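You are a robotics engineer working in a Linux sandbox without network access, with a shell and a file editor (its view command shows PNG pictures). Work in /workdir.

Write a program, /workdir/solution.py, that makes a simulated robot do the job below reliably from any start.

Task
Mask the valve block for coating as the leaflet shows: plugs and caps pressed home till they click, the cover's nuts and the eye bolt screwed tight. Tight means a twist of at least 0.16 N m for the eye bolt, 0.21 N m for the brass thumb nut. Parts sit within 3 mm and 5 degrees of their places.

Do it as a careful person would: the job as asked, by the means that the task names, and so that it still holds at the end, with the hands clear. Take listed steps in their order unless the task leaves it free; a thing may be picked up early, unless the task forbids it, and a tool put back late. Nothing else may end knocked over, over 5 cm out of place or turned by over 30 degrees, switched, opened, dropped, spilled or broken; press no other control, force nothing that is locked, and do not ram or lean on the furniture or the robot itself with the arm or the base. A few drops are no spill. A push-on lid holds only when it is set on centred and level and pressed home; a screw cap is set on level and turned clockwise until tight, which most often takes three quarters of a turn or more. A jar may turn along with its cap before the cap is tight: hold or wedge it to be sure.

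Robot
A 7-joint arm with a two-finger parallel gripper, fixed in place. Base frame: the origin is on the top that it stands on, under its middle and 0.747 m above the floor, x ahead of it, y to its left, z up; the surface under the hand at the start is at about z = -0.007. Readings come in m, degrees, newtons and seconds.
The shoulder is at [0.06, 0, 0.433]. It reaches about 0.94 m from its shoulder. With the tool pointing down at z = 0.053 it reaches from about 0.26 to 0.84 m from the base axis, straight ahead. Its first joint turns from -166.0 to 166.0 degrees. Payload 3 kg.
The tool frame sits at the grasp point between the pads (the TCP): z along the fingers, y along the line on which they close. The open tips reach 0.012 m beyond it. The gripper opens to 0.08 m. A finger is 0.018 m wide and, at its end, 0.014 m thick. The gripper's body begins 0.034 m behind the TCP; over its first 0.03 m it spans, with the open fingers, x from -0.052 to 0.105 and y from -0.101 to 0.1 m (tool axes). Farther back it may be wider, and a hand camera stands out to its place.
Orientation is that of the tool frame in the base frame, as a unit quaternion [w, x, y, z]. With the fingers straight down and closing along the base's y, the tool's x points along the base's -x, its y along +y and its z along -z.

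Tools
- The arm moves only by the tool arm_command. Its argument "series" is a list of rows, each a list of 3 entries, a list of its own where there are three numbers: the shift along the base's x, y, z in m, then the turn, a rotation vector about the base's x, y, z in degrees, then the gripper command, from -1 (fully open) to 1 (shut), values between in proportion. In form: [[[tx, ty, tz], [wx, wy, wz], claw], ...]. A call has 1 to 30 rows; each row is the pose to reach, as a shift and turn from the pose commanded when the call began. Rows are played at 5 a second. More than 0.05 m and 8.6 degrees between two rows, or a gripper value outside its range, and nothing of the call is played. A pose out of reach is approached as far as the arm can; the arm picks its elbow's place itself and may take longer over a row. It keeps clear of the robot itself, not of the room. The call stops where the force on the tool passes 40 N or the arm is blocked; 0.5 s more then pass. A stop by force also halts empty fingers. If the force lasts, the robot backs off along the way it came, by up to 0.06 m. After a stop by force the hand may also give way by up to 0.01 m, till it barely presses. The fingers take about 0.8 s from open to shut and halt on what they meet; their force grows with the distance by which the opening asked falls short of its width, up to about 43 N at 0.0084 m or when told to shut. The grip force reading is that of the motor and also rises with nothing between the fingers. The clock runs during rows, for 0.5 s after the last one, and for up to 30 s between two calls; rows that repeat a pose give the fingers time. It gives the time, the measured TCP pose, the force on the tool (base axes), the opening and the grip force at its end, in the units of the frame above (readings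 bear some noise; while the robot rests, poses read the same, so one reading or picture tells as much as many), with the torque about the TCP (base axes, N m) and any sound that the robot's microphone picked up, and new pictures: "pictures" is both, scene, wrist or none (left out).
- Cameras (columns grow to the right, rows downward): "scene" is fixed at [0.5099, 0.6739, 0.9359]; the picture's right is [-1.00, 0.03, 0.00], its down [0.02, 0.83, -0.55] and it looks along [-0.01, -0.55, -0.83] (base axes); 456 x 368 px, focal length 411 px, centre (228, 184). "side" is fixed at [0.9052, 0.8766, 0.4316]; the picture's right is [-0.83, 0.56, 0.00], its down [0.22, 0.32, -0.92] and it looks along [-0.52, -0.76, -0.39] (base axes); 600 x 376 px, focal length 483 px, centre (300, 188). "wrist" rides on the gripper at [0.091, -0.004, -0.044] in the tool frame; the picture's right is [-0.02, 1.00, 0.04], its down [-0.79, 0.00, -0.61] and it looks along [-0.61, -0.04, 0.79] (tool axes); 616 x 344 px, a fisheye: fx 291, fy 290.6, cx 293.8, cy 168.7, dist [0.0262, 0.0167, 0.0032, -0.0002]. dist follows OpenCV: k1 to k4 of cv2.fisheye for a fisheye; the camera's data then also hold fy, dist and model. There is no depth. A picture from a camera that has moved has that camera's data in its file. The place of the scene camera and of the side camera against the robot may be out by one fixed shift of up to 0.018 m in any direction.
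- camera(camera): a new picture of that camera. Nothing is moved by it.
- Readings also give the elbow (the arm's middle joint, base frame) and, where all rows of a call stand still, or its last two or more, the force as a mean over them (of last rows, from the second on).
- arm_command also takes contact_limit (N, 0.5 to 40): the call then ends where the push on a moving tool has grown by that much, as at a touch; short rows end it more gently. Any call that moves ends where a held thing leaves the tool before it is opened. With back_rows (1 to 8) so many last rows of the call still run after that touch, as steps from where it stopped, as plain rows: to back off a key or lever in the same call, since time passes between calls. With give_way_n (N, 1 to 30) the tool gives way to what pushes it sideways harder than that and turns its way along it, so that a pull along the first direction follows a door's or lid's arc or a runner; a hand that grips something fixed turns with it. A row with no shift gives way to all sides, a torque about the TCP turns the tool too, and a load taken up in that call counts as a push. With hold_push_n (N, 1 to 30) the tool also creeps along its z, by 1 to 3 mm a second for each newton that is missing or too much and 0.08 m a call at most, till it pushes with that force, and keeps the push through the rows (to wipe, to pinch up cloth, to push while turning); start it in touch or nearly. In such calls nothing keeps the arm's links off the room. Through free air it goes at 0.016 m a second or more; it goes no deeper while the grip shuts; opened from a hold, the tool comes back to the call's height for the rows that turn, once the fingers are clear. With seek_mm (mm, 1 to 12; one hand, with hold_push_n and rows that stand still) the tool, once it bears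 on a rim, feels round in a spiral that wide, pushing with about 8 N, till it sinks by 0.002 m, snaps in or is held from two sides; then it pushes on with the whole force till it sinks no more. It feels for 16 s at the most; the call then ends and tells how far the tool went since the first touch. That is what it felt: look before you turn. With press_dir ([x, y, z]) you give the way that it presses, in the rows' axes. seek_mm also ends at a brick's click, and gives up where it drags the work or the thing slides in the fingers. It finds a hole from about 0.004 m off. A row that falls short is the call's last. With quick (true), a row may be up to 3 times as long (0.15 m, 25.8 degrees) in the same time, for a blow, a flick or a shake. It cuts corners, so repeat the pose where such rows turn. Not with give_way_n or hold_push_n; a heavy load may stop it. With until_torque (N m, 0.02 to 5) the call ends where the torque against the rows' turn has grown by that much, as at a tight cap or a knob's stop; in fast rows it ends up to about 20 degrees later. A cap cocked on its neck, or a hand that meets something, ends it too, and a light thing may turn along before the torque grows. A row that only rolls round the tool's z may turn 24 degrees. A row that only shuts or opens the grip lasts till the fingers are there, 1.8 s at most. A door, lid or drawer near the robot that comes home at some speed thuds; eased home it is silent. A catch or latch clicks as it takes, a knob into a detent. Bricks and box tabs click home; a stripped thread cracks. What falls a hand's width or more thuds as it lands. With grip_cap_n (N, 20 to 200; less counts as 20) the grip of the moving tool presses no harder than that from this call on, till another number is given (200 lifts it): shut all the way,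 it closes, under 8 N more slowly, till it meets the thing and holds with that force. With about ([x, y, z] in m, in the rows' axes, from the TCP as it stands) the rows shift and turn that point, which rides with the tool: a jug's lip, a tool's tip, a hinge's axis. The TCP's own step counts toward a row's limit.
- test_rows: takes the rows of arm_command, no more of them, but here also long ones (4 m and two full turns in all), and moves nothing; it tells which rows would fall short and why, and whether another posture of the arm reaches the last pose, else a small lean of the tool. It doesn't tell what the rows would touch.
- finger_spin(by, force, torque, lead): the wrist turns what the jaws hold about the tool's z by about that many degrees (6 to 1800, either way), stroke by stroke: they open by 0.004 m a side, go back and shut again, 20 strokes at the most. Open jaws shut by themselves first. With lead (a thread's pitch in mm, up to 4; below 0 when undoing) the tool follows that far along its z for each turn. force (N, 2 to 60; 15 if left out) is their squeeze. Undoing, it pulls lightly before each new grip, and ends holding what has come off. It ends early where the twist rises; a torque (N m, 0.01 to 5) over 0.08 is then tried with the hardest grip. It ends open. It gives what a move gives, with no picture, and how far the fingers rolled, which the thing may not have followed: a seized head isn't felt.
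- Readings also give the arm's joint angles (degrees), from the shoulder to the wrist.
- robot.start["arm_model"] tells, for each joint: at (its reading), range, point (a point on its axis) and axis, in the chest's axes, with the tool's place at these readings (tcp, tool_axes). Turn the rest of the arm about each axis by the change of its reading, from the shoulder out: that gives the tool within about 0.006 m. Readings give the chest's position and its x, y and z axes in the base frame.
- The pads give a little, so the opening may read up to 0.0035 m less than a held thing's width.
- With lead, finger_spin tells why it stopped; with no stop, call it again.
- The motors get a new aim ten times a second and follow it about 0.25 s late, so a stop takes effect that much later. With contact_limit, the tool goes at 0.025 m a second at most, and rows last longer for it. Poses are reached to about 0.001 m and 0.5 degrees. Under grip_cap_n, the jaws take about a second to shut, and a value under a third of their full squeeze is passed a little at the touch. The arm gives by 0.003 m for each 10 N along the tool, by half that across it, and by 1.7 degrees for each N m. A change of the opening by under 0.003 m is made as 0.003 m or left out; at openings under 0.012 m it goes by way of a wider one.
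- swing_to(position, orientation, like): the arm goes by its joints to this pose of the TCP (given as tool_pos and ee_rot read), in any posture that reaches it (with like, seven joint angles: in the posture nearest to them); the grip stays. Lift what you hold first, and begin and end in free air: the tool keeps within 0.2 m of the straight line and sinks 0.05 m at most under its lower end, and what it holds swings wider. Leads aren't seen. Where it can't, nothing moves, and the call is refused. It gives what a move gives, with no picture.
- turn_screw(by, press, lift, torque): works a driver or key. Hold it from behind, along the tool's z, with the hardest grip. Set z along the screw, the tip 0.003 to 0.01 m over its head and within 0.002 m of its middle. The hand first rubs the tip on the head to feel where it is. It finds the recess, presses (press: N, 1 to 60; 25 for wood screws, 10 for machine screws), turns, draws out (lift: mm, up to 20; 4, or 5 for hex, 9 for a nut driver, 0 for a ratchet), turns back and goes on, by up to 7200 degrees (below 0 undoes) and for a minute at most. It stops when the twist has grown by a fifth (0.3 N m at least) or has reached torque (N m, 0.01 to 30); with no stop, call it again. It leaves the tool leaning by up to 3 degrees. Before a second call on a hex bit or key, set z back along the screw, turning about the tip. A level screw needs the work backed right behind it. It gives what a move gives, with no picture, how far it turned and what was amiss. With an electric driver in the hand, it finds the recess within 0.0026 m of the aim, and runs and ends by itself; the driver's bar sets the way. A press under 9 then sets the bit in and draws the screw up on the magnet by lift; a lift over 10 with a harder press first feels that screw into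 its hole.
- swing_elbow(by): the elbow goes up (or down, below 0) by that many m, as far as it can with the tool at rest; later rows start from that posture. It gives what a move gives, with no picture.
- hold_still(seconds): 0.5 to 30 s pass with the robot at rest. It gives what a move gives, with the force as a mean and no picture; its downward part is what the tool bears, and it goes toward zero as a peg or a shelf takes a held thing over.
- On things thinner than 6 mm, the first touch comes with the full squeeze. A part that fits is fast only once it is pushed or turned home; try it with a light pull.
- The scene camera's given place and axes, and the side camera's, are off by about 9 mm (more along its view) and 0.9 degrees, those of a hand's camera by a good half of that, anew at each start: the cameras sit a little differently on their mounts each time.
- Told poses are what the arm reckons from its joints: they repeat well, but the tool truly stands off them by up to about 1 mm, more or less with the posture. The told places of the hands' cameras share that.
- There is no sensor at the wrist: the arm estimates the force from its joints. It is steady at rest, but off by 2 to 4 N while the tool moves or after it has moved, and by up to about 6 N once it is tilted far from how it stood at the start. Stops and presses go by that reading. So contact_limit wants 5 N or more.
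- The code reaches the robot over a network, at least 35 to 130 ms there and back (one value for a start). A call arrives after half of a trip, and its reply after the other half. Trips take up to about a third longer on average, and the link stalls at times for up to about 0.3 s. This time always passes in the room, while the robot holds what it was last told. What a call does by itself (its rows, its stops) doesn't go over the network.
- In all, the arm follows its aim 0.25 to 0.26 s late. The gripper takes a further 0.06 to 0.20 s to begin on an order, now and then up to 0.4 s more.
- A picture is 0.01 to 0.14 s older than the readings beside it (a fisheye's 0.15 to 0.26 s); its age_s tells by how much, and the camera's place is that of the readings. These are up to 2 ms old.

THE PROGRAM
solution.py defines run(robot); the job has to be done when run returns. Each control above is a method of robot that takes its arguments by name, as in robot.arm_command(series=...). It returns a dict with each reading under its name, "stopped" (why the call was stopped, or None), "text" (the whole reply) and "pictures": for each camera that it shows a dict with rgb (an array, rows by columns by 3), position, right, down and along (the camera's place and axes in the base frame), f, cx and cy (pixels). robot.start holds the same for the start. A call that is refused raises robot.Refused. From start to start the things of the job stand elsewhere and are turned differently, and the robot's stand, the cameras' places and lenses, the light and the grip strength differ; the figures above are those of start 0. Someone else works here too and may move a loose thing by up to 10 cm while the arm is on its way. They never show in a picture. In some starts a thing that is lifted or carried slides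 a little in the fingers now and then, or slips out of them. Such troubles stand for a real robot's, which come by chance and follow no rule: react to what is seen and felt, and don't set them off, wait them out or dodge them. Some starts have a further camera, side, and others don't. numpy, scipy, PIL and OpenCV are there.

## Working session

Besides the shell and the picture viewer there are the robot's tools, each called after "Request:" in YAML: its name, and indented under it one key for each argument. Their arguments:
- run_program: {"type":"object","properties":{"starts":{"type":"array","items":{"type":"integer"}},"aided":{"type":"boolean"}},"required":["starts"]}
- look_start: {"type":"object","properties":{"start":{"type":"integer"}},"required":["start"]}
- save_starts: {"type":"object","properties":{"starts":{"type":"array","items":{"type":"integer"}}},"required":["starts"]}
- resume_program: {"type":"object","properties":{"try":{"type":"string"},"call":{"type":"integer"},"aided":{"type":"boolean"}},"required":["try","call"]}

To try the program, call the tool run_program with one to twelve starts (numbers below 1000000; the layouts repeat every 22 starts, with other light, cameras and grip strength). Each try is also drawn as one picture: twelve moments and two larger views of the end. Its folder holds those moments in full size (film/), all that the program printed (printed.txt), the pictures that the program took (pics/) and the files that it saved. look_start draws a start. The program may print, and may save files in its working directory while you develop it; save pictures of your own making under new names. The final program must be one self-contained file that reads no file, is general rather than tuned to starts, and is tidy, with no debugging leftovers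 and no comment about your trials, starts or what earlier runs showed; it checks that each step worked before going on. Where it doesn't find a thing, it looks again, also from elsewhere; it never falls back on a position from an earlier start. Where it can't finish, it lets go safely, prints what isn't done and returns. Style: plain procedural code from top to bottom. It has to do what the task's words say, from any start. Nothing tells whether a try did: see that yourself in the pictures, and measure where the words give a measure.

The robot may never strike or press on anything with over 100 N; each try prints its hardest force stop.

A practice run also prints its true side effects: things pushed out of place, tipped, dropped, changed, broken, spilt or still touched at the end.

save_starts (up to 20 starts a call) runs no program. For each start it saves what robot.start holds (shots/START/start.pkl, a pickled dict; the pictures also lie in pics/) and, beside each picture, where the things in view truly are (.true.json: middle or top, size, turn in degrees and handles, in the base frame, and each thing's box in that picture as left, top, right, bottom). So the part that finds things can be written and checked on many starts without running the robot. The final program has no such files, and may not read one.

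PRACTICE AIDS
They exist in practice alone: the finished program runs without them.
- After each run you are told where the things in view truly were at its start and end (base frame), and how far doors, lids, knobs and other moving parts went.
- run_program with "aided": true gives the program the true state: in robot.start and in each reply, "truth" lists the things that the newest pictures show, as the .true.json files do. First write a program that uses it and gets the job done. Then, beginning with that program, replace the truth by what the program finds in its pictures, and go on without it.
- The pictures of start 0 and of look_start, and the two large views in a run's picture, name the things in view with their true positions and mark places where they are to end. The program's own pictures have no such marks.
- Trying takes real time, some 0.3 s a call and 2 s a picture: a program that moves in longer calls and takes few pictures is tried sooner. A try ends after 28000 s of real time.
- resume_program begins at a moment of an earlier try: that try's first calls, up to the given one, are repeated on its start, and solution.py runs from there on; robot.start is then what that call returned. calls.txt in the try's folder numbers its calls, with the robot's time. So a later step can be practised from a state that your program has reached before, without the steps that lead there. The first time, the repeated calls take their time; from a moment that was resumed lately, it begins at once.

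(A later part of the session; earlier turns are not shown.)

```bash
cd /workdir && wc -l src/*.py && ls
```

```text
  124 src/a_head.py
  107 src/b_pictures.py
  115 src/c_arm.py
  149 src/d_space.py
  112 src/e_moves.py
  139 src/f_block.py
   94 src/g_around.py
  164 src/h_parts.py
  140 src/i_fit.py
  150 src/j_survey.py
  196 src/k_grasp.py
  112 src/l_find.py
   66 src/lz_draw.py
  175 src/m_handle.py
  169 src/n_fasten.py
   96 src/o_main.py
 2108 total
G.sh
L.sh
P.sh
Q.sh
S.sh
ST.py
V.py
blocks.pkl
build.sh
dev0.py
dev_tail.py
devlib.py
e_.py
ed.py
m1.py
m2.py
m3.py
m4.py
m5.py
m6.py
m7.py
m8.py
m9.py
pics
runs
sheet.py
shots
solution.py
src
start0
t1.py
t10.py
t11.py
t12.py
t13.py
t14.py
t15.py
t16.py
t17.py
t18.py
t19.py
t2.py
t20.py
t3.py
t4.py
t5.py
t6.py
t7.py
t8.py
t9.py
truthlib.py
v
```

```bash
cd /workdir && cat src/a_head.py src/b_pictures.py src/c_arm.py src/d_space.py src/e_moves.py
```

```text
"""Mask the valve block: plugs, stud caps, flange cover, thumb nuts and eye bolt.

Lengths are in metres and angles in degrees. A pose is a 4 x 4 matrix in the base frame.
All that is known of the robot and the bench is kept in one record, `job`.
"""
from itertools import islice, product

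import cv2
import numpy as np
from scipy import ndimage
from scipy.optimize import least_squares, minimize
from scipy.sparse.csgraph import dijkstra
from scipy.spatial import ConvexHull
from scipy.spatial.transform import Rotation

UP = np.array([0.0, 0.0, 1.0])


class Record:
    """Named values that belong together."""

    def __init__(self, **values):
        vars(self).update(values)


class Trouble(Exception):
    """A step did not work out; the text tells what was seen or felt."""


class TimeUp(Exception):
    """The job has taken so long that further tries are pointless."""


# ---------------------------------------------------------------- geometry

def unit(v):
    v = np.asarray(v, float)
    return v / (np.linalg.norm(v, axis=-1, keepdims=True) + 1e-12)


def length(v):
    return np.linalg.norm(v, axis=-1)


def angle_between(a, b):
    return np.degrees(np.arccos(np.clip(np.sum(unit(a) * unit(b), -1), -1, 1)))


def bearing(v):
    return np.degrees(np.arctan2(v[1], v[0]))


def wrapped(angle, period=360):
    return (angle + period / 2) % period - period / 2


def turn(axis, angle):
    """Rotation matrices about the axis 'x', 'y' or 'z'; the angle may be an array."""
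    i = 'xyz'.index(axis)
    j, k = (i + 1) % 3, (i + 2) % 3
    c, s = np.cos(np.radians(angle)), np.sin(np.radians(angle))
    R = np.zeros(np.shape(angle) + (3, 3))
    R[..., i, i], R[..., j, j], R[..., k, k], R[..., k, j], R[..., j, k] = 1, c, c, s, -s
    return R


def turn_by(vector):
    return Rotation.from_rotvec(vector, degrees=True).as_matrix()


def turn_vector(R):
    return Rotation.from_matrix(R).as_rotvec(degrees=True)


def turn_onto(a, b):
    """The shortest rotation that takes direction a to direction b."""
    return turn_by(unit(np.cross(a, b)) * angle_between(a, b))


def pose(R=np.eye(3), at=(0, 0, 0)):
    T = np.zeros(np.broadcast_shapes(np.shape(R)[:-2], np.shape(at)[:-1]) + (4, 4))
    T[..., :3, :3], T[..., :3, 3], T[..., 3, 3] = R, at, 1
    return T


def shifted(T, by):
    return pose(T[..., :3, :3], T[..., :3, 3] + by)


def inverse(T):
    return np.linalg.inv(T)


def to_base(T, points):
    return np.asarray(points) @ T[:3, :3].T + T[:3, 3]


def to_local(T, points):
    return (np.asarray(points) - T[:3, 3]) @ T[:3, :3]


def box(T, low, high):
    """A box between two corners that are given in the frame T."""
    low, high = np.array(low, float), np.array(high, float)
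    return Record(T=pose(T[:3, :3], to_base(T, (low + high) / 2)), half=np.abs(high - low) / 2)


def box_distance(solid, points):
    d = np.abs(to_local(solid.T, points)) - solid.half
    return length(np.maximum(d, 0)) + np.minimum(d.max(-1), 0)


def box_skin(solid, step):
    """Points on the faces of a box, at most `step` apart."""
    ticks = [np.linspace(-1, 1, int(np.ceil(2 * h / step)) + 1) for h in solid.half]
    grid = np.stack(np.meshgrid(*ticks), -1).reshape(-1, 3)
    return to_base(solid.T, grid[np.abs(grid).max(1) == 1] * solid.half)


def tool_turn(heading, pitch=0.0, lean=0.0):
    """Tool axes. The hand camera faces `heading`; a positive pitch swings the fingers that way."""
    return turn('z', heading) @ turn('x', lean) @ turn('y', 180.0 - np.asarray(pitch))


# ---------------------------------------------------------------- pictures

def make_view(picture):
    """A picture with its lens data; `told` is the camera pose as given and `T` as corrected."""
    axes = np.stack([picture['right'], picture['down'], picture['along']], 1)
    told = pose(Rotation.from_matrix(axes).as_matrix(), picture['position'])
    rgb = np.asarray(picture['rgb'], np.float32)
    return Record(rgb=rgb, log=np.log(cv2.GaussianBlur(rgb, (0, 0), 0.6) + 8), told=told, T=told,
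                  focal=np.array([picture['f'], picture.get('fy', picture['f'])]),
                  centre=np.array([picture['cx'], picture['cy']]) - 0.5,
                  fisheye=picture['dist'] if picture.get('model') == 'fisheye' else None,
                  free=np.ones(rgb.shape[:2], np.float32))


def lens_radius(view, off_axis):
    if view.fisheye is None:
        return np.tan(np.minimum(off_axis, 1.5))
    return off_axis * np.polyval(np.r_[view.fisheye[::-1], 1], np.minimum(off_axis, 1.5) ** 2)


def project(view, points):
    """The pixels (column, row) at which points of the base frame are seen."""
    c = to_local(view.T, points)
    across = length(c[..., :2]) + 1e-12
    gain = lens_radius(view, np.arctan2(across, c[..., 2])) / across
    return view.centre + view.focal * c[..., :2] * gain[..., None]


def rays(view, pixels):
    """The directions in the base frame along which pixels look."""
    flat = (np.asarray(pixels, float) - view.centre) / view.focal
    table = np.linspace(0, 1.5, 1500)
    off_axis = np.interp(length(flat), lens_radius(view, table), table)[..., None]
    return np.concatenate([unit(flat) * np.sin(off_axis), np.cos(off_axis)], -1) @ view.T[:3, :3].T


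def on_level(view, pixels, z):
    """Where the rays of pixels meet the level plane at height z."""
    d = rays(view, pixels)
    return view.T[:3, 3] + d * (z - view.T[2, 3]) / np.minimum(d[..., 2:], -1e-3)


def sample(image, pixels):
    """Interpolated values of an image at pixels; zero outside it."""
    flat = np.asarray(pixels, np.float32).reshape(-1, 2)
    padded = np.pad(flat, ((0, -len(flat) % 256 + 256), (0, 0))).reshape(-1, 256, 2)
    values = cv2.remap(image, padded, None, cv2.INTER_LINEAR)
    return values.reshape((-1,) + image.shape[2:])[:len(flat)].reshape(np.shape(pixels)[:-1] + image.shape[2:])


def outline_mask(view, clouds, grow=0):
    """The pixels that convex bodies cover, each given as a cloud of points."""
    mask = np.zeros(view.rgb.shape[:2], np.uint8)
    for cloud in clouds:
        pixels = np.clip(project(view, cloud), -2000, 2000)
        cv2.fillConvexPoly(mask, cv2.convexHull(np.round(pixels * 8).astype(np.int32)), 1, shift=3)
    return grown(mask, grow)


def grown(mask, by):
    disc = cv2.getStructuringElement(cv2.MORPH_ELLIPSE, (2 * abs(by) + 1,) * 2)
    return (cv2.dilate if by > 0 else cv2.erode)(mask.astype(np.uint8), disc) > 0


def blank_hand(view, mount, opening, margin):
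    """Marks what the hand hides from its own camera, and the dark corners of the lens."""
    tool = view.T @ inverse(mount)
    clouds = [(box_skin(solid, 0.02) + [0, opening / 2, 0]) * [1, side, 1]
              for solid in FINGER for side in (1, -1)]
    clouds += [np.vstack(clouds[i:i + 3:2]) for i in (2, 3)]
    clouds += [box_skin(box(pose(), (-0.02, y, -0.06), (0.02, y + 0.021, -0.034)), 0.05)
               for y in np.arange(-0.104, 0.1, 0.021)]
    columns, rows = np.meshgrid(np.arange(view.rgb.shape[1]), np.arange(view.rgb.shape[0]))
    outer = length((np.stack([columns, rows], -1) - view.centre) / view.focal) > 0.98
    hidden = outline_mask(view, [to_base(tool, cloud) for cloud in clouds], margin)
    view.free = (~hidden & ~outer).astype(np.float32)


def level_grid(middle, reach, step):
    """A square of points around `middle`; its columns run along x and its rows along y."""
    ticks = np.arange(-round(reach / step), round(reach / step) + 1) * step
    x, y = np.meshgrid(ticks, ticks)
    return np.stack([x, y, 0 * x], -1) + middle


def from_above(view, grid):
    """The picture laid onto a level grid (log colours), and how well each point of it is seen."""
    pixels = project(view, grid)
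    sight = view.T[:3, 3] - grid
    weight = grown(sample(view.free, pixels) > 0.99, -2) * (sight[..., 2] / length(sight) ** 2) ** 2
    return sample(view.log, pixels), weight.astype(np.float32)


def blurred(image, sigma):
    return cv2.GaussianBlur(image, (0, 0), sigma)


def tint(log):
    """Colour without brightness."""
    return log - log.mean(-1, keepdims=True)


def circle(radius, count=32):
    angles = np.linspace(0, 2 * np.pi, count, endpoint=False)
    return radius * np.stack([np.cos(angles), np.sin(angles), 0 * angles], -1)


# ---------------------------------------------------------------- the arm's shape and postures

SHOULDER = np.array([0.06, 0, 0.433])
UPPER_ARM = np.array([0.0825, 0, 0.316])
FOREARM = np.array([-0.0825, 0, 0.384])
WRIST_TO_TCP = np.array([-0.088, 0, 0.207])
FULL_OPENING = 0.08
TIP = 0.012

STAND = [box(pose(), (-0.22, -0.135, 0.065), (0.148, 0.23, 0.103)),
         box(pose(), (-0.1, -0.1, -0.02), (0.11, 0.1, 0.07)),
         box(pose(), (-0.08, -0.08, 0.1), (0.135, 0.08, 0.25)),
         box(pose(), (-0.2, 0.14, 0.1), (-0.12, 0.22, 1.3))]
COLUMN = box(pose(), (-0.01, -0.07, 0.2), (0.13, 0.07, 0.5))
HAND = [box(pose(), (-0.018, -0.101, -0.05), (0.018, 0.101, -0.034)),
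        box(pose(), (-0.022, -0.104, -0.075), (0.022, 0.101, -0.045)),
        box(pose(), (-0.03, -0.104, -0.105), (0.03, 0.101, -0.075)),
        box(pose(), (-0.036, -0.095, -0.145), (0.036, 0.085, -0.105)),
        box(pose(), (-0.052, -0.016, -0.08), (-0.028, 0.016, -0.045)),
        box(pose(turn('y', -35), (0.088, 0, -0.066)), (-0.013, -0.02, -0.015), (0.017, 0.02, 0.014)),
        box(pose(turn('y', -25), (0.055, 0, -0.082)), (-0.03, -0.01, -0.006), (0.03, 0.01, 0.006))]
FINGER = [box(pose(), (-0.009, 0, -0.008), (0.009, 0.014, TIP)),
          box(pose(), (-0.0095, 0.008, -0.014), (0.0095, 0.02, -0.008)),
          box(pose(), (-0.0105, 0.011, -0.034), (0.0105, 0.026, -0.016))]
HAND_SKIN = np.vstack([box_skin(solid, 0.009) for solid in HAND])
FINGER_SKIN = np.vstack([box_skin(solid, 0.005) for solid in FINGER])


def finger_skin(opening):
    finger = FINGER_SKIN + [0, opening / 2, 0]
    return np.vstack([finger, finger * [1, -1, 1]])


def arm_chain(q):
    """The tool's pose at joint angles q, and balls (middles, radii) that enclose the links."""
    R3 = turn('z', q[0]) @ turn('y', q[1]) @ turn('z', q[2])
    R4 = R3 @ turn('y', q[3])
    R5 = R4 @ turn('z', q[4])
    R6 = R5 @ turn('y', q[5])
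    elbow = SHOULDER + R3 @ UPPER_ARM
    wrist = elbow + R4 @ FOREARM
    on_forearm = np.array([[0, 0, -0.3, 0.068], [0, 0, -0.23, 0.066], [0, 0.05, -0.16, 0.055],
                           [0, 0.075, -0.09, 0.045], [0, 0.075, -0.01, 0.062], [0, 0.01, 0, 0.066]])
    on_wrist = np.array([[-0.045, 0, 0, 0.062], [-0.088, 0, -0.03, 0.06], [-0.088, 0, 0.01, 0.056],
                         [-0.088, 0, 0.05, 0.052], [-0.088, 0, 0.085, 0.05]])
    middles = np.vstack([elbow, wrist + on_forearm[:, :3] @ R5.T, wrist + on_wrist[:, :3] @ R6.T])
    radii = np.r_[0.115, on_forearm[:, 3], on_wrist[:, 3]]
    return pose(R6 @ turn('z', q[6]), wrist + R6 @ WRIST_TO_TCP), middles, radii


def postures(job, poses):
    """Joint angles that reach the poses, with the last joint tried in steps: (pose's index, angles)."""
    steps = np.arange(job.limits[6, 0] + 5, job.limits[6, 1] - 4, 3.0)
    index, q7 = np.repeat(np.arange(len(poses)), len(steps)), np.tile(steps, len(poses))
    R6 = poses[index, :3, :3] @ turn('z', -q7)
    back = np.einsum('nji,nj->ni', R6, SHOULDER - poses[index, :3, 3]) + WRIST_TO_TCP
    a, b = length(UPPER_ARM), length(FOREARM)
    cosine = (length(back) ** 2 - a * a - b * b) / (2 * a * b)
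    q4 = angle_between(UPPER_ARM, FOREARM) + np.degrees(np.arccos(np.clip(cosine, -1, 1)))
    span = -(turn('y', -q4) @ UPPER_ARM + FOREARM)
    sine = -back[:, 1] / span[:, 0]
    twice = np.repeat(np.flatnonzero((cosine < 0.985) & (np.abs(sine) < 1)), 2)
    index, q7, q4, R6, back, span = (v[twice] for v in (index, q7, q4, R6, back, span))
    q5 = np.degrees(np.arcsin(sine[twice]))
    q5[1::2] = wrapped(180 - q5[1::2])
    q6 = wrapped(np.degrees(np.arctan2(np.cos(np.radians(q5)) * span[:, 0], span[:, 2])
                            - np.arctan2(back[:, 0], back[:, 2])))
    R3 = R6 @ turn('y', -q6) @ turn('z', -q5) @ turn('y', -q4)
    q1 = np.degrees(np.arctan2(R3[:, 1, 2], R3[:, 0, 2]))
    q2 = np.degrees(np.arccos(np.clip(R3[:, 2, 2], -1, 1)))
    q3 = np.degrees(np.arctan2(R3[:, 2, 1], -R3[:, 2, 0]))
    q = np.vstack([np.c_[q1, q2, q3, q4, q5, q6, q7],
                   np.c_[wrapped(q1 + 180), -q2, wrapped(q3 + 180), q4, q5, q6, q7]])
    good = (joint_room(job, q).min(1) > 4) & (np.abs(q[:, 2]) < 100)
    return np.tile(index, 2)[good], q[good]


def joint_room(job, q):
    return np.minimum(q - job.limits[:, 0], job.limits[:, 1] - q)


def strain(job, q):
    """How awkward postures are: near their limits, twisted, stretched, far from the present one,
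    or like one in which a step has failed."""
    cramped = (np.maximum(1 - joint_room(job, q) / 22, 0) ** 2).sum(-1)
    twisted = (q[..., 2] / 70) ** 2 + 0.5 * (q[..., 4] / 120) ** 2
    stretched = np.maximum(1 - (q[..., 3] - 35) / 25, 0) ** 2
    far = np.abs(q - job.q) @ [1, 1, 1, 1, 0.6, 0.6, 0.5] / 400
    failed = sum(np.abs(q - other).max(-1) < 25 for other in job.failed_postures)
    return 1.5 * cramped + twisted + stretched + far + 2 * failed


def nearest_posture(job, T, q):
    """The posture for a pose that the arm reaches smoothly from q, or None."""
    _, found = postures(job, T[None])
    if len(found) == 0:
        return None
    best = found[np.argmin(length(found - q))]
    return best if np.abs(best - q).max() < 35 else None


def raised(job, q, by):
    """A posture close to q with the TCP shifted by a vector; the tool may turn a little."""
    goal = arm_chain(q)[0][:3, 3] + by
    for _ in range(4):
        T = arm_chain(q)[0]
        moved = [arm_chain(q + step)[0] for step in np.eye(7)]
        J = np.array([np.r_[M[:3, 3] - T[:3, 3], 0.001 * turn_vector(M[:3, :3] @ T[:3, :3].T)]
                      for M in moved]).T
        q = q + J.T @ np.linalg.solve(J @ J.T + 3e-7 * np.eye(6), np.r_[goal - T[:3, 3], 0, 0, 0])
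        q = np.clip(q, job.limits[:, 0] + 5, job.limits[:, 1] - 5)
        q[3] = max(q[3], 40)
    return q


# ---------------------------------------------------------------- free space

WIDE_OPEN = 0.03
WALL_GAP = 0.14


def padded(solid, by):
    return Record(T=solid.T, half=solid.half + by)


def extend_room(job, points):
    """Walls are taken to be at least WALL_GAP beyond the hull of all that is known to be in the room."""
    job.room = ConvexHull(np.vstack([job.room.points, np.reshape(points, (-1, 3))[:, :2]]))


def depth_inside(hull, points):
    return -(points[..., :2] @ hull.equations[:, :2].T + hull.equations[:, 2]).max(-1)


def wall_distance(job, points):
    return WALL_GAP + depth_inside(job.room, points)


def furniture(job):
    """The large things that both the arm and the hand have to keep clear of."""
    solids = [padded(solid, 0.001) for solid in STAND]
    if job.leaflet is None:
        return solids + [box(pose(), (-1, -1, 0), (1.2, 1, 0.29))]
    solids += [block_body(job), padded(job.leaflet, 0.015)]
    return solids + ([padded(job.holder, 0.003)] if job.holder else [])


def obstacles(job, without=None):
    """All boxes that the hand has to keep clear of."""
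    if job.leaflet is None:
        return furniture(job)
    parts = [solid for part in job.parts if part is not without and part is not job.held
             for solid in part_boxes(job, part)]
    return furniture(job) + block_fittings(job) + parts


def hand_clearance(job, T, opening, solids):
    """How far the hand stays from the boxes, and all but its fingers from the bench and the walls."""
    fingers = to_base(T, finger_skin(opening))
    body = to_base(T, HAND_SKIN)
    least = min(WIDE_OPEN, body[:, 2].min() - job.bench, wall_distance(job, body[::7]).min())
    for points, reach, spare in ((fingers, 0.04 + opening / 2, 0), (body, 0.13, 0.001)):
        middle, lowest = points.mean(0), points[:, 2].min()
        for solid in solids + [COLUMN]:
            top = solid.T[2, 3] + np.abs(solid.T[2, :3]) @ solid.half
            if top > lowest - least - spare and box_distance(solid, middle) < reach + least:
                near = points[points[:, 2] <= top + least + spare]
                least = min(least, box_distance(solid, near).min() - spare)
                if least < -0.01:
                    return least
    return least


def arm_clearance(job, q):
    _, middles, radii = arm_chain(q)
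    gaps = [box_distance(solid, middles) - radii for solid in furniture(job)]
    gaps += [middles[:, 2] - radii - job.bench - 0.025, wall_distance(job, middles) - radii + 0.015]
    gaps += [(box_distance(solid, middles) - radii)[4:] - 0.015 for solid in (STAND[2], COLUMN)]
    return min(WIDE_OPEN, np.concatenate(gaps).min())


def clearance(job, q, solids):
    """The least gap that the arm, the hand and what it holds leave in a posture."""
    T = arm_chain(q)[0]
    gaps = [arm_clearance(job, q), hand_clearance(job, T, job.opening, solids), T[2, 3] - 0.016 - job.bench]
    if job.held:
        load = to_base(T @ job.in_hand, np.vstack(shape(job, job.held.kind))[::3])
        gaps += [load[:, 2].min() - job.bench] + [box_distance(solid, load).min() for solid in solids]
    return min(gaps)


def reachable(job, poses, costs):
    """Yields those of the poses that the arm reaches, each with its best posture, the cheapest first."""
    index, q = postures(job, poses)
    cost, untried = np.asarray(costs)[index] + strain(job, q), np.ones(len(q), bool)
    for k in np.argsort(cost):
        if untried[k]:
            clear, same = arm_clearance(job, q[k]) > 0.008, np.flatnonzero(index == index[k])
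            untried[same[clear | (np.abs(q[same] - q[k]).max(1) < 12)]] = False
            if clear:
                yield Record(index=index[k], T=poses[index[k]], q=q[k], cost=cost[k])


def leg_is_clear(job, a, b, solids):
    """Whether the joints can go straight from a to b; gaps may be as narrow as at the leg's ends."""
    ends = [(arm_chain(q)[0][:3, 3], clearance(job, q, solids)) for q in (a, b)]
    count = int(np.abs(b - a) @ [0.8, 0.8, 0.7, 0.6, 0.25, 0.25, 0.15]) + 3
    for share in sorted(np.linspace(0, 1, count)[1:-1], key=lambda s: s * 7 % 1):
        q = a + share * (b - a)
        at = arm_chain(q)[0][:3, 3]
        needed = min([0.02] + [gap - 0.002 + 0.1 * length(at - end) for end, gap in ends])
        if clearance(job, q, solids) < needed:
            return False
    return True


def waypoints(job, ends):
    """Postures by which the arm may get from one end to the other: lifted, drawn back, or tucked in."""
    stops, places = [], [arm_chain(q)[0] for q in ends]
    for q, T in zip(ends, places):
        outward, inward = unit(T[:3, 3] * [1, 1, 0]), job.middle + UP * 0.2 - T[:3, 3]
        stops += [raised(job, q, by) for by in (
            UP * 0.05, UP * 0.1, UP * 0.18, UP * 0.28, -0.06 * T[:3, 2], -0.15 * T[:3, 2], inward / 2, inward,
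            0.06 * outward + 0.03 * UP, 0.14 * outward + 0.1 * UP, 0.2 * outward + 0.25 * UP)]
    azimuths = np.linspace(bearing(places[0][:, 3]), bearing(places[1][:, 3]), 3)
    return stops + [np.array([azimuth, 5, 0, 135, 0, 40, q7])
                    for azimuth in azimuths for q7 in np.linspace(ends[0][6], ends[1][6], 3)]


def shortest_way(job, stops, solids):
    """The stops along the shortest chain of clear legs from the first stop to the second, or None."""
    lengths = length(stops[:, None] - stops) + 25
    clear = np.zeros(lengths.shape, bool)
    while True:
        before = dijkstra(lengths, indices=1, return_predecessors=True)[1]
        if before[0] < 0:
            return None
        chain = [0]
        while chain[-1] != 1:
            chain.append(before[chain[-1]])
        for a, b in zip(chain, chain[1:]):
            clear[a, b] = clear[a, b] or leg_is_clear(job, stops[a], stops[b], solids)
            if not clear[a, b]:
                lengths[a, b] = lengths[b, a] = 0
                break
        else:
            return list(stops[chain[1:]])


def route(job, goal):
    """Postures that lead from the present one to `goal` through free space, or None."""
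    solids, ends = obstacles(job), [job.q, goal]
    if leg_is_clear(job, *ends, solids):
        return [goal]
    planned = waypoints(job, ends)
    scattered = np.repeat(planned + 8 * ends, 3, 0)
    scattered = np.clip(job.chance.normal(scattered, 12), job.limits[:, 0] + 5, job.limits[:, 1] - 5)
    for stops in (planned, planned + [q for q in scattered if q[3] > 40]):
        way = shortest_way(job, np.array(ends + [q for q in stops if clearance(job, q, solids) > 0.012]), solids)
        if way:
            return way
    return None


# ---------------------------------------------------------------- moving and looking

def take_readings(job, reply):
    w, x, y, z = reply['ee_rot']
    job.tool = pose(Rotation.from_quat([x, y, z, w]).as_matrix(), reply['tool_pos'])
    job.q, job.opening = np.array(reply['joint angles'], float), reply['opening']
    job.squeeze, job.time = reply['gripper_force'], reply['time_s']


def call(job, control, aim=None, **arguments):
    """Works one control of the robot and takes over its readings; `aim` is the pose that it commands."""
    if job.time > job.deadline:
        raise TimeUp('the time is up')
    try:
        reply = getattr(job.robot, control)(**arguments)
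    except job.robot.Refused as refusal:
        raise Trouble(f'the robot refused {control}: {refusal}') from refusal
    take_readings(job, reply)
    job.aim = job.tool if reply['stopped'] or 'hold_push_n' in arguments else job.aim if aim is None else aim
    job.clicked = job.clicked or any(word in str(reply.get('heard')) for word in ('snap', 'click'))
    return reply


def move(job, T, step=0.02, **options):
    """Takes the tool straight to a pose, with at most that step in each row."""
    shift, spin = T[:3, 3] - job.aim[:3, 3], turn_vector(T[:3, :3] @ job.aim[:3, :3].T)
    count = min(int(max(length(shift) / step, length(spin) / 6)) + 1, 30)
    rows = [[(k / count * shift).tolist(), (k / count * spin).tolist(), job.claw] for k in range(1, count + 1)]
    return call(job, 'arm_command', T, series=rows, **options)


def approach(job, T):
    """Goes to a pose close to the work, slowly enough to stop at a touch."""
    reply = move(job, T, 0.005, contact_limit=10)
    if length(T[:3, 3] - job.tool[:3, 3]) > (0.002 if reply['stopped'] else 0.004):
        raise Trouble(f'a move ended short: {reply["stopped"] or "the hand is held back"}')


def stay(job, rows, **options):
    return call(job, 'arm_command', series=[[[0, 0, 0], [0, 0, 0], job.claw]] * rows, **options)


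def set_fingers(job, opening, force=200):
    job.claw = float(np.clip(1 - 2 * opening / FULL_OPENING, -1, 1))
    return stay(job, 2, grip_cap_n=force)


def swing(job, a, b, T):
    """Takes the joints straight from posture a to posture b, which has the tool at T. It goes in
    parts where they turn far or the tool would swing wide, and in plain rows close to the stand."""
    line = np.array([arm_chain(a + share * (b - a))[0][:3, 3] for share in np.linspace(0, 1, 9)])
    wide = length(line - np.linspace(line[0], line[-1], 9)).max() > 0.14
    reply, (x, y, z, w) = None, Rotation.from_matrix(T[:3, :3]).as_quat().tolist()
    if not wide and line[:, 2].min() > line[[0, -1], 2].min() - 0.035 and np.abs(b - a).max() < 130:
        try:
            reply = call(job, 'swing_to', T, position=T[:3, 3].tolist(), orientation=[w, x, y, z], like=b.tolist())
        except Trouble:
            if np.abs(b - a).max() < 12:
                reply = move(job, T, 0.01, contact_limit=15)
    if reply is None:
        swing(job, a, (a + b) / 2, arm_chain((a + b) / 2)[0])
        swing(job, (a + b) / 2, b, T)
    elif reply['stopped']:
        raise Trouble(f'a swing ended short: {reply["stopped"]}')


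def travel(job, T, q):
    """Takes the tool through free space to a pose, in the posture q."""
    job.goal, stops = q, route(job, q)
    if stops is None:
        raise Trouble('no free way leads there')
    for stop in stops[:-1]:
        swing(job, job.q, stop, arm_chain(stop)[0])
    swing(job, job.q, q, T)


def look(job):
    """A picture from the hand camera, once the arm has come to rest."""
    call(job, 'hold_still', seconds=0.5)
    view = make_view(job.robot.camera(camera='wrist')['pictures']['wrist'])
    view.T = view.told @ job.camera_fix
    blank_hand(view, job.mount @ job.camera_fix, job.opening, 5 if job.calibrated else 25)
    return view


def in_sight(eye, point, solids):
    line = point + unit(eye - point) * np.arange(0.012, length(eye - point), 0.006)[:, None]
    return all(box_distance(solid, line).min() > 0.004 for solid in solids)


def look_at(job, point, distance, sides=UP, facing=None):
    """Looks at a point from about that far and, as nearly as the arm can, from one of the given sides."""
    mount, solids = job.mount @ job.camera_fix, obstacles(job)
    heading, pitch, lean, rise, far = (v.ravel() for v in np.meshgrid(
        np.arange(0, 360, 20.0), [-60, -40, -20, 0, 20], [-20, 0, 20], [-0.2, 0.05], [1, 1.4, 2], indexing='ij'))
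    R = tool_turn(heading, pitch, lean)
    sight = np.einsum('nij,nj->ni', R @ mount[:3, :3], unit(np.c_[0 * rise, rise, 0 * rise + 1]))
    eyes = point - sight * distance * far[:, None]
    poses = pose(R, eyes - R @ mount[:3, 3])
    astray = angle_between(-sight[:, None], np.reshape(sides, (-1, 3))).min(1)
    costs = (astray / 25) ** 2 + 3 * (far - 1) + np.abs(lean) / 150
    if facing is not None:
        costs += (wrapped(heading - facing) / 40) ** 2
    chosen = np.argsort(costs)[:600]
    screens = [solid for solid in (job.leaflet, job.holder, *STAND) if solid]
    for way in reachable(job, poses[chosen], costs[chosen]):
        if in_sight(eyes[chosen[way.index]], point, screens) and clearance(job, way.q, solids) > 0.02:
            travel(job, way.T, way.q)
            return look(job)
    raise Trouble('there is no place to look from')
```

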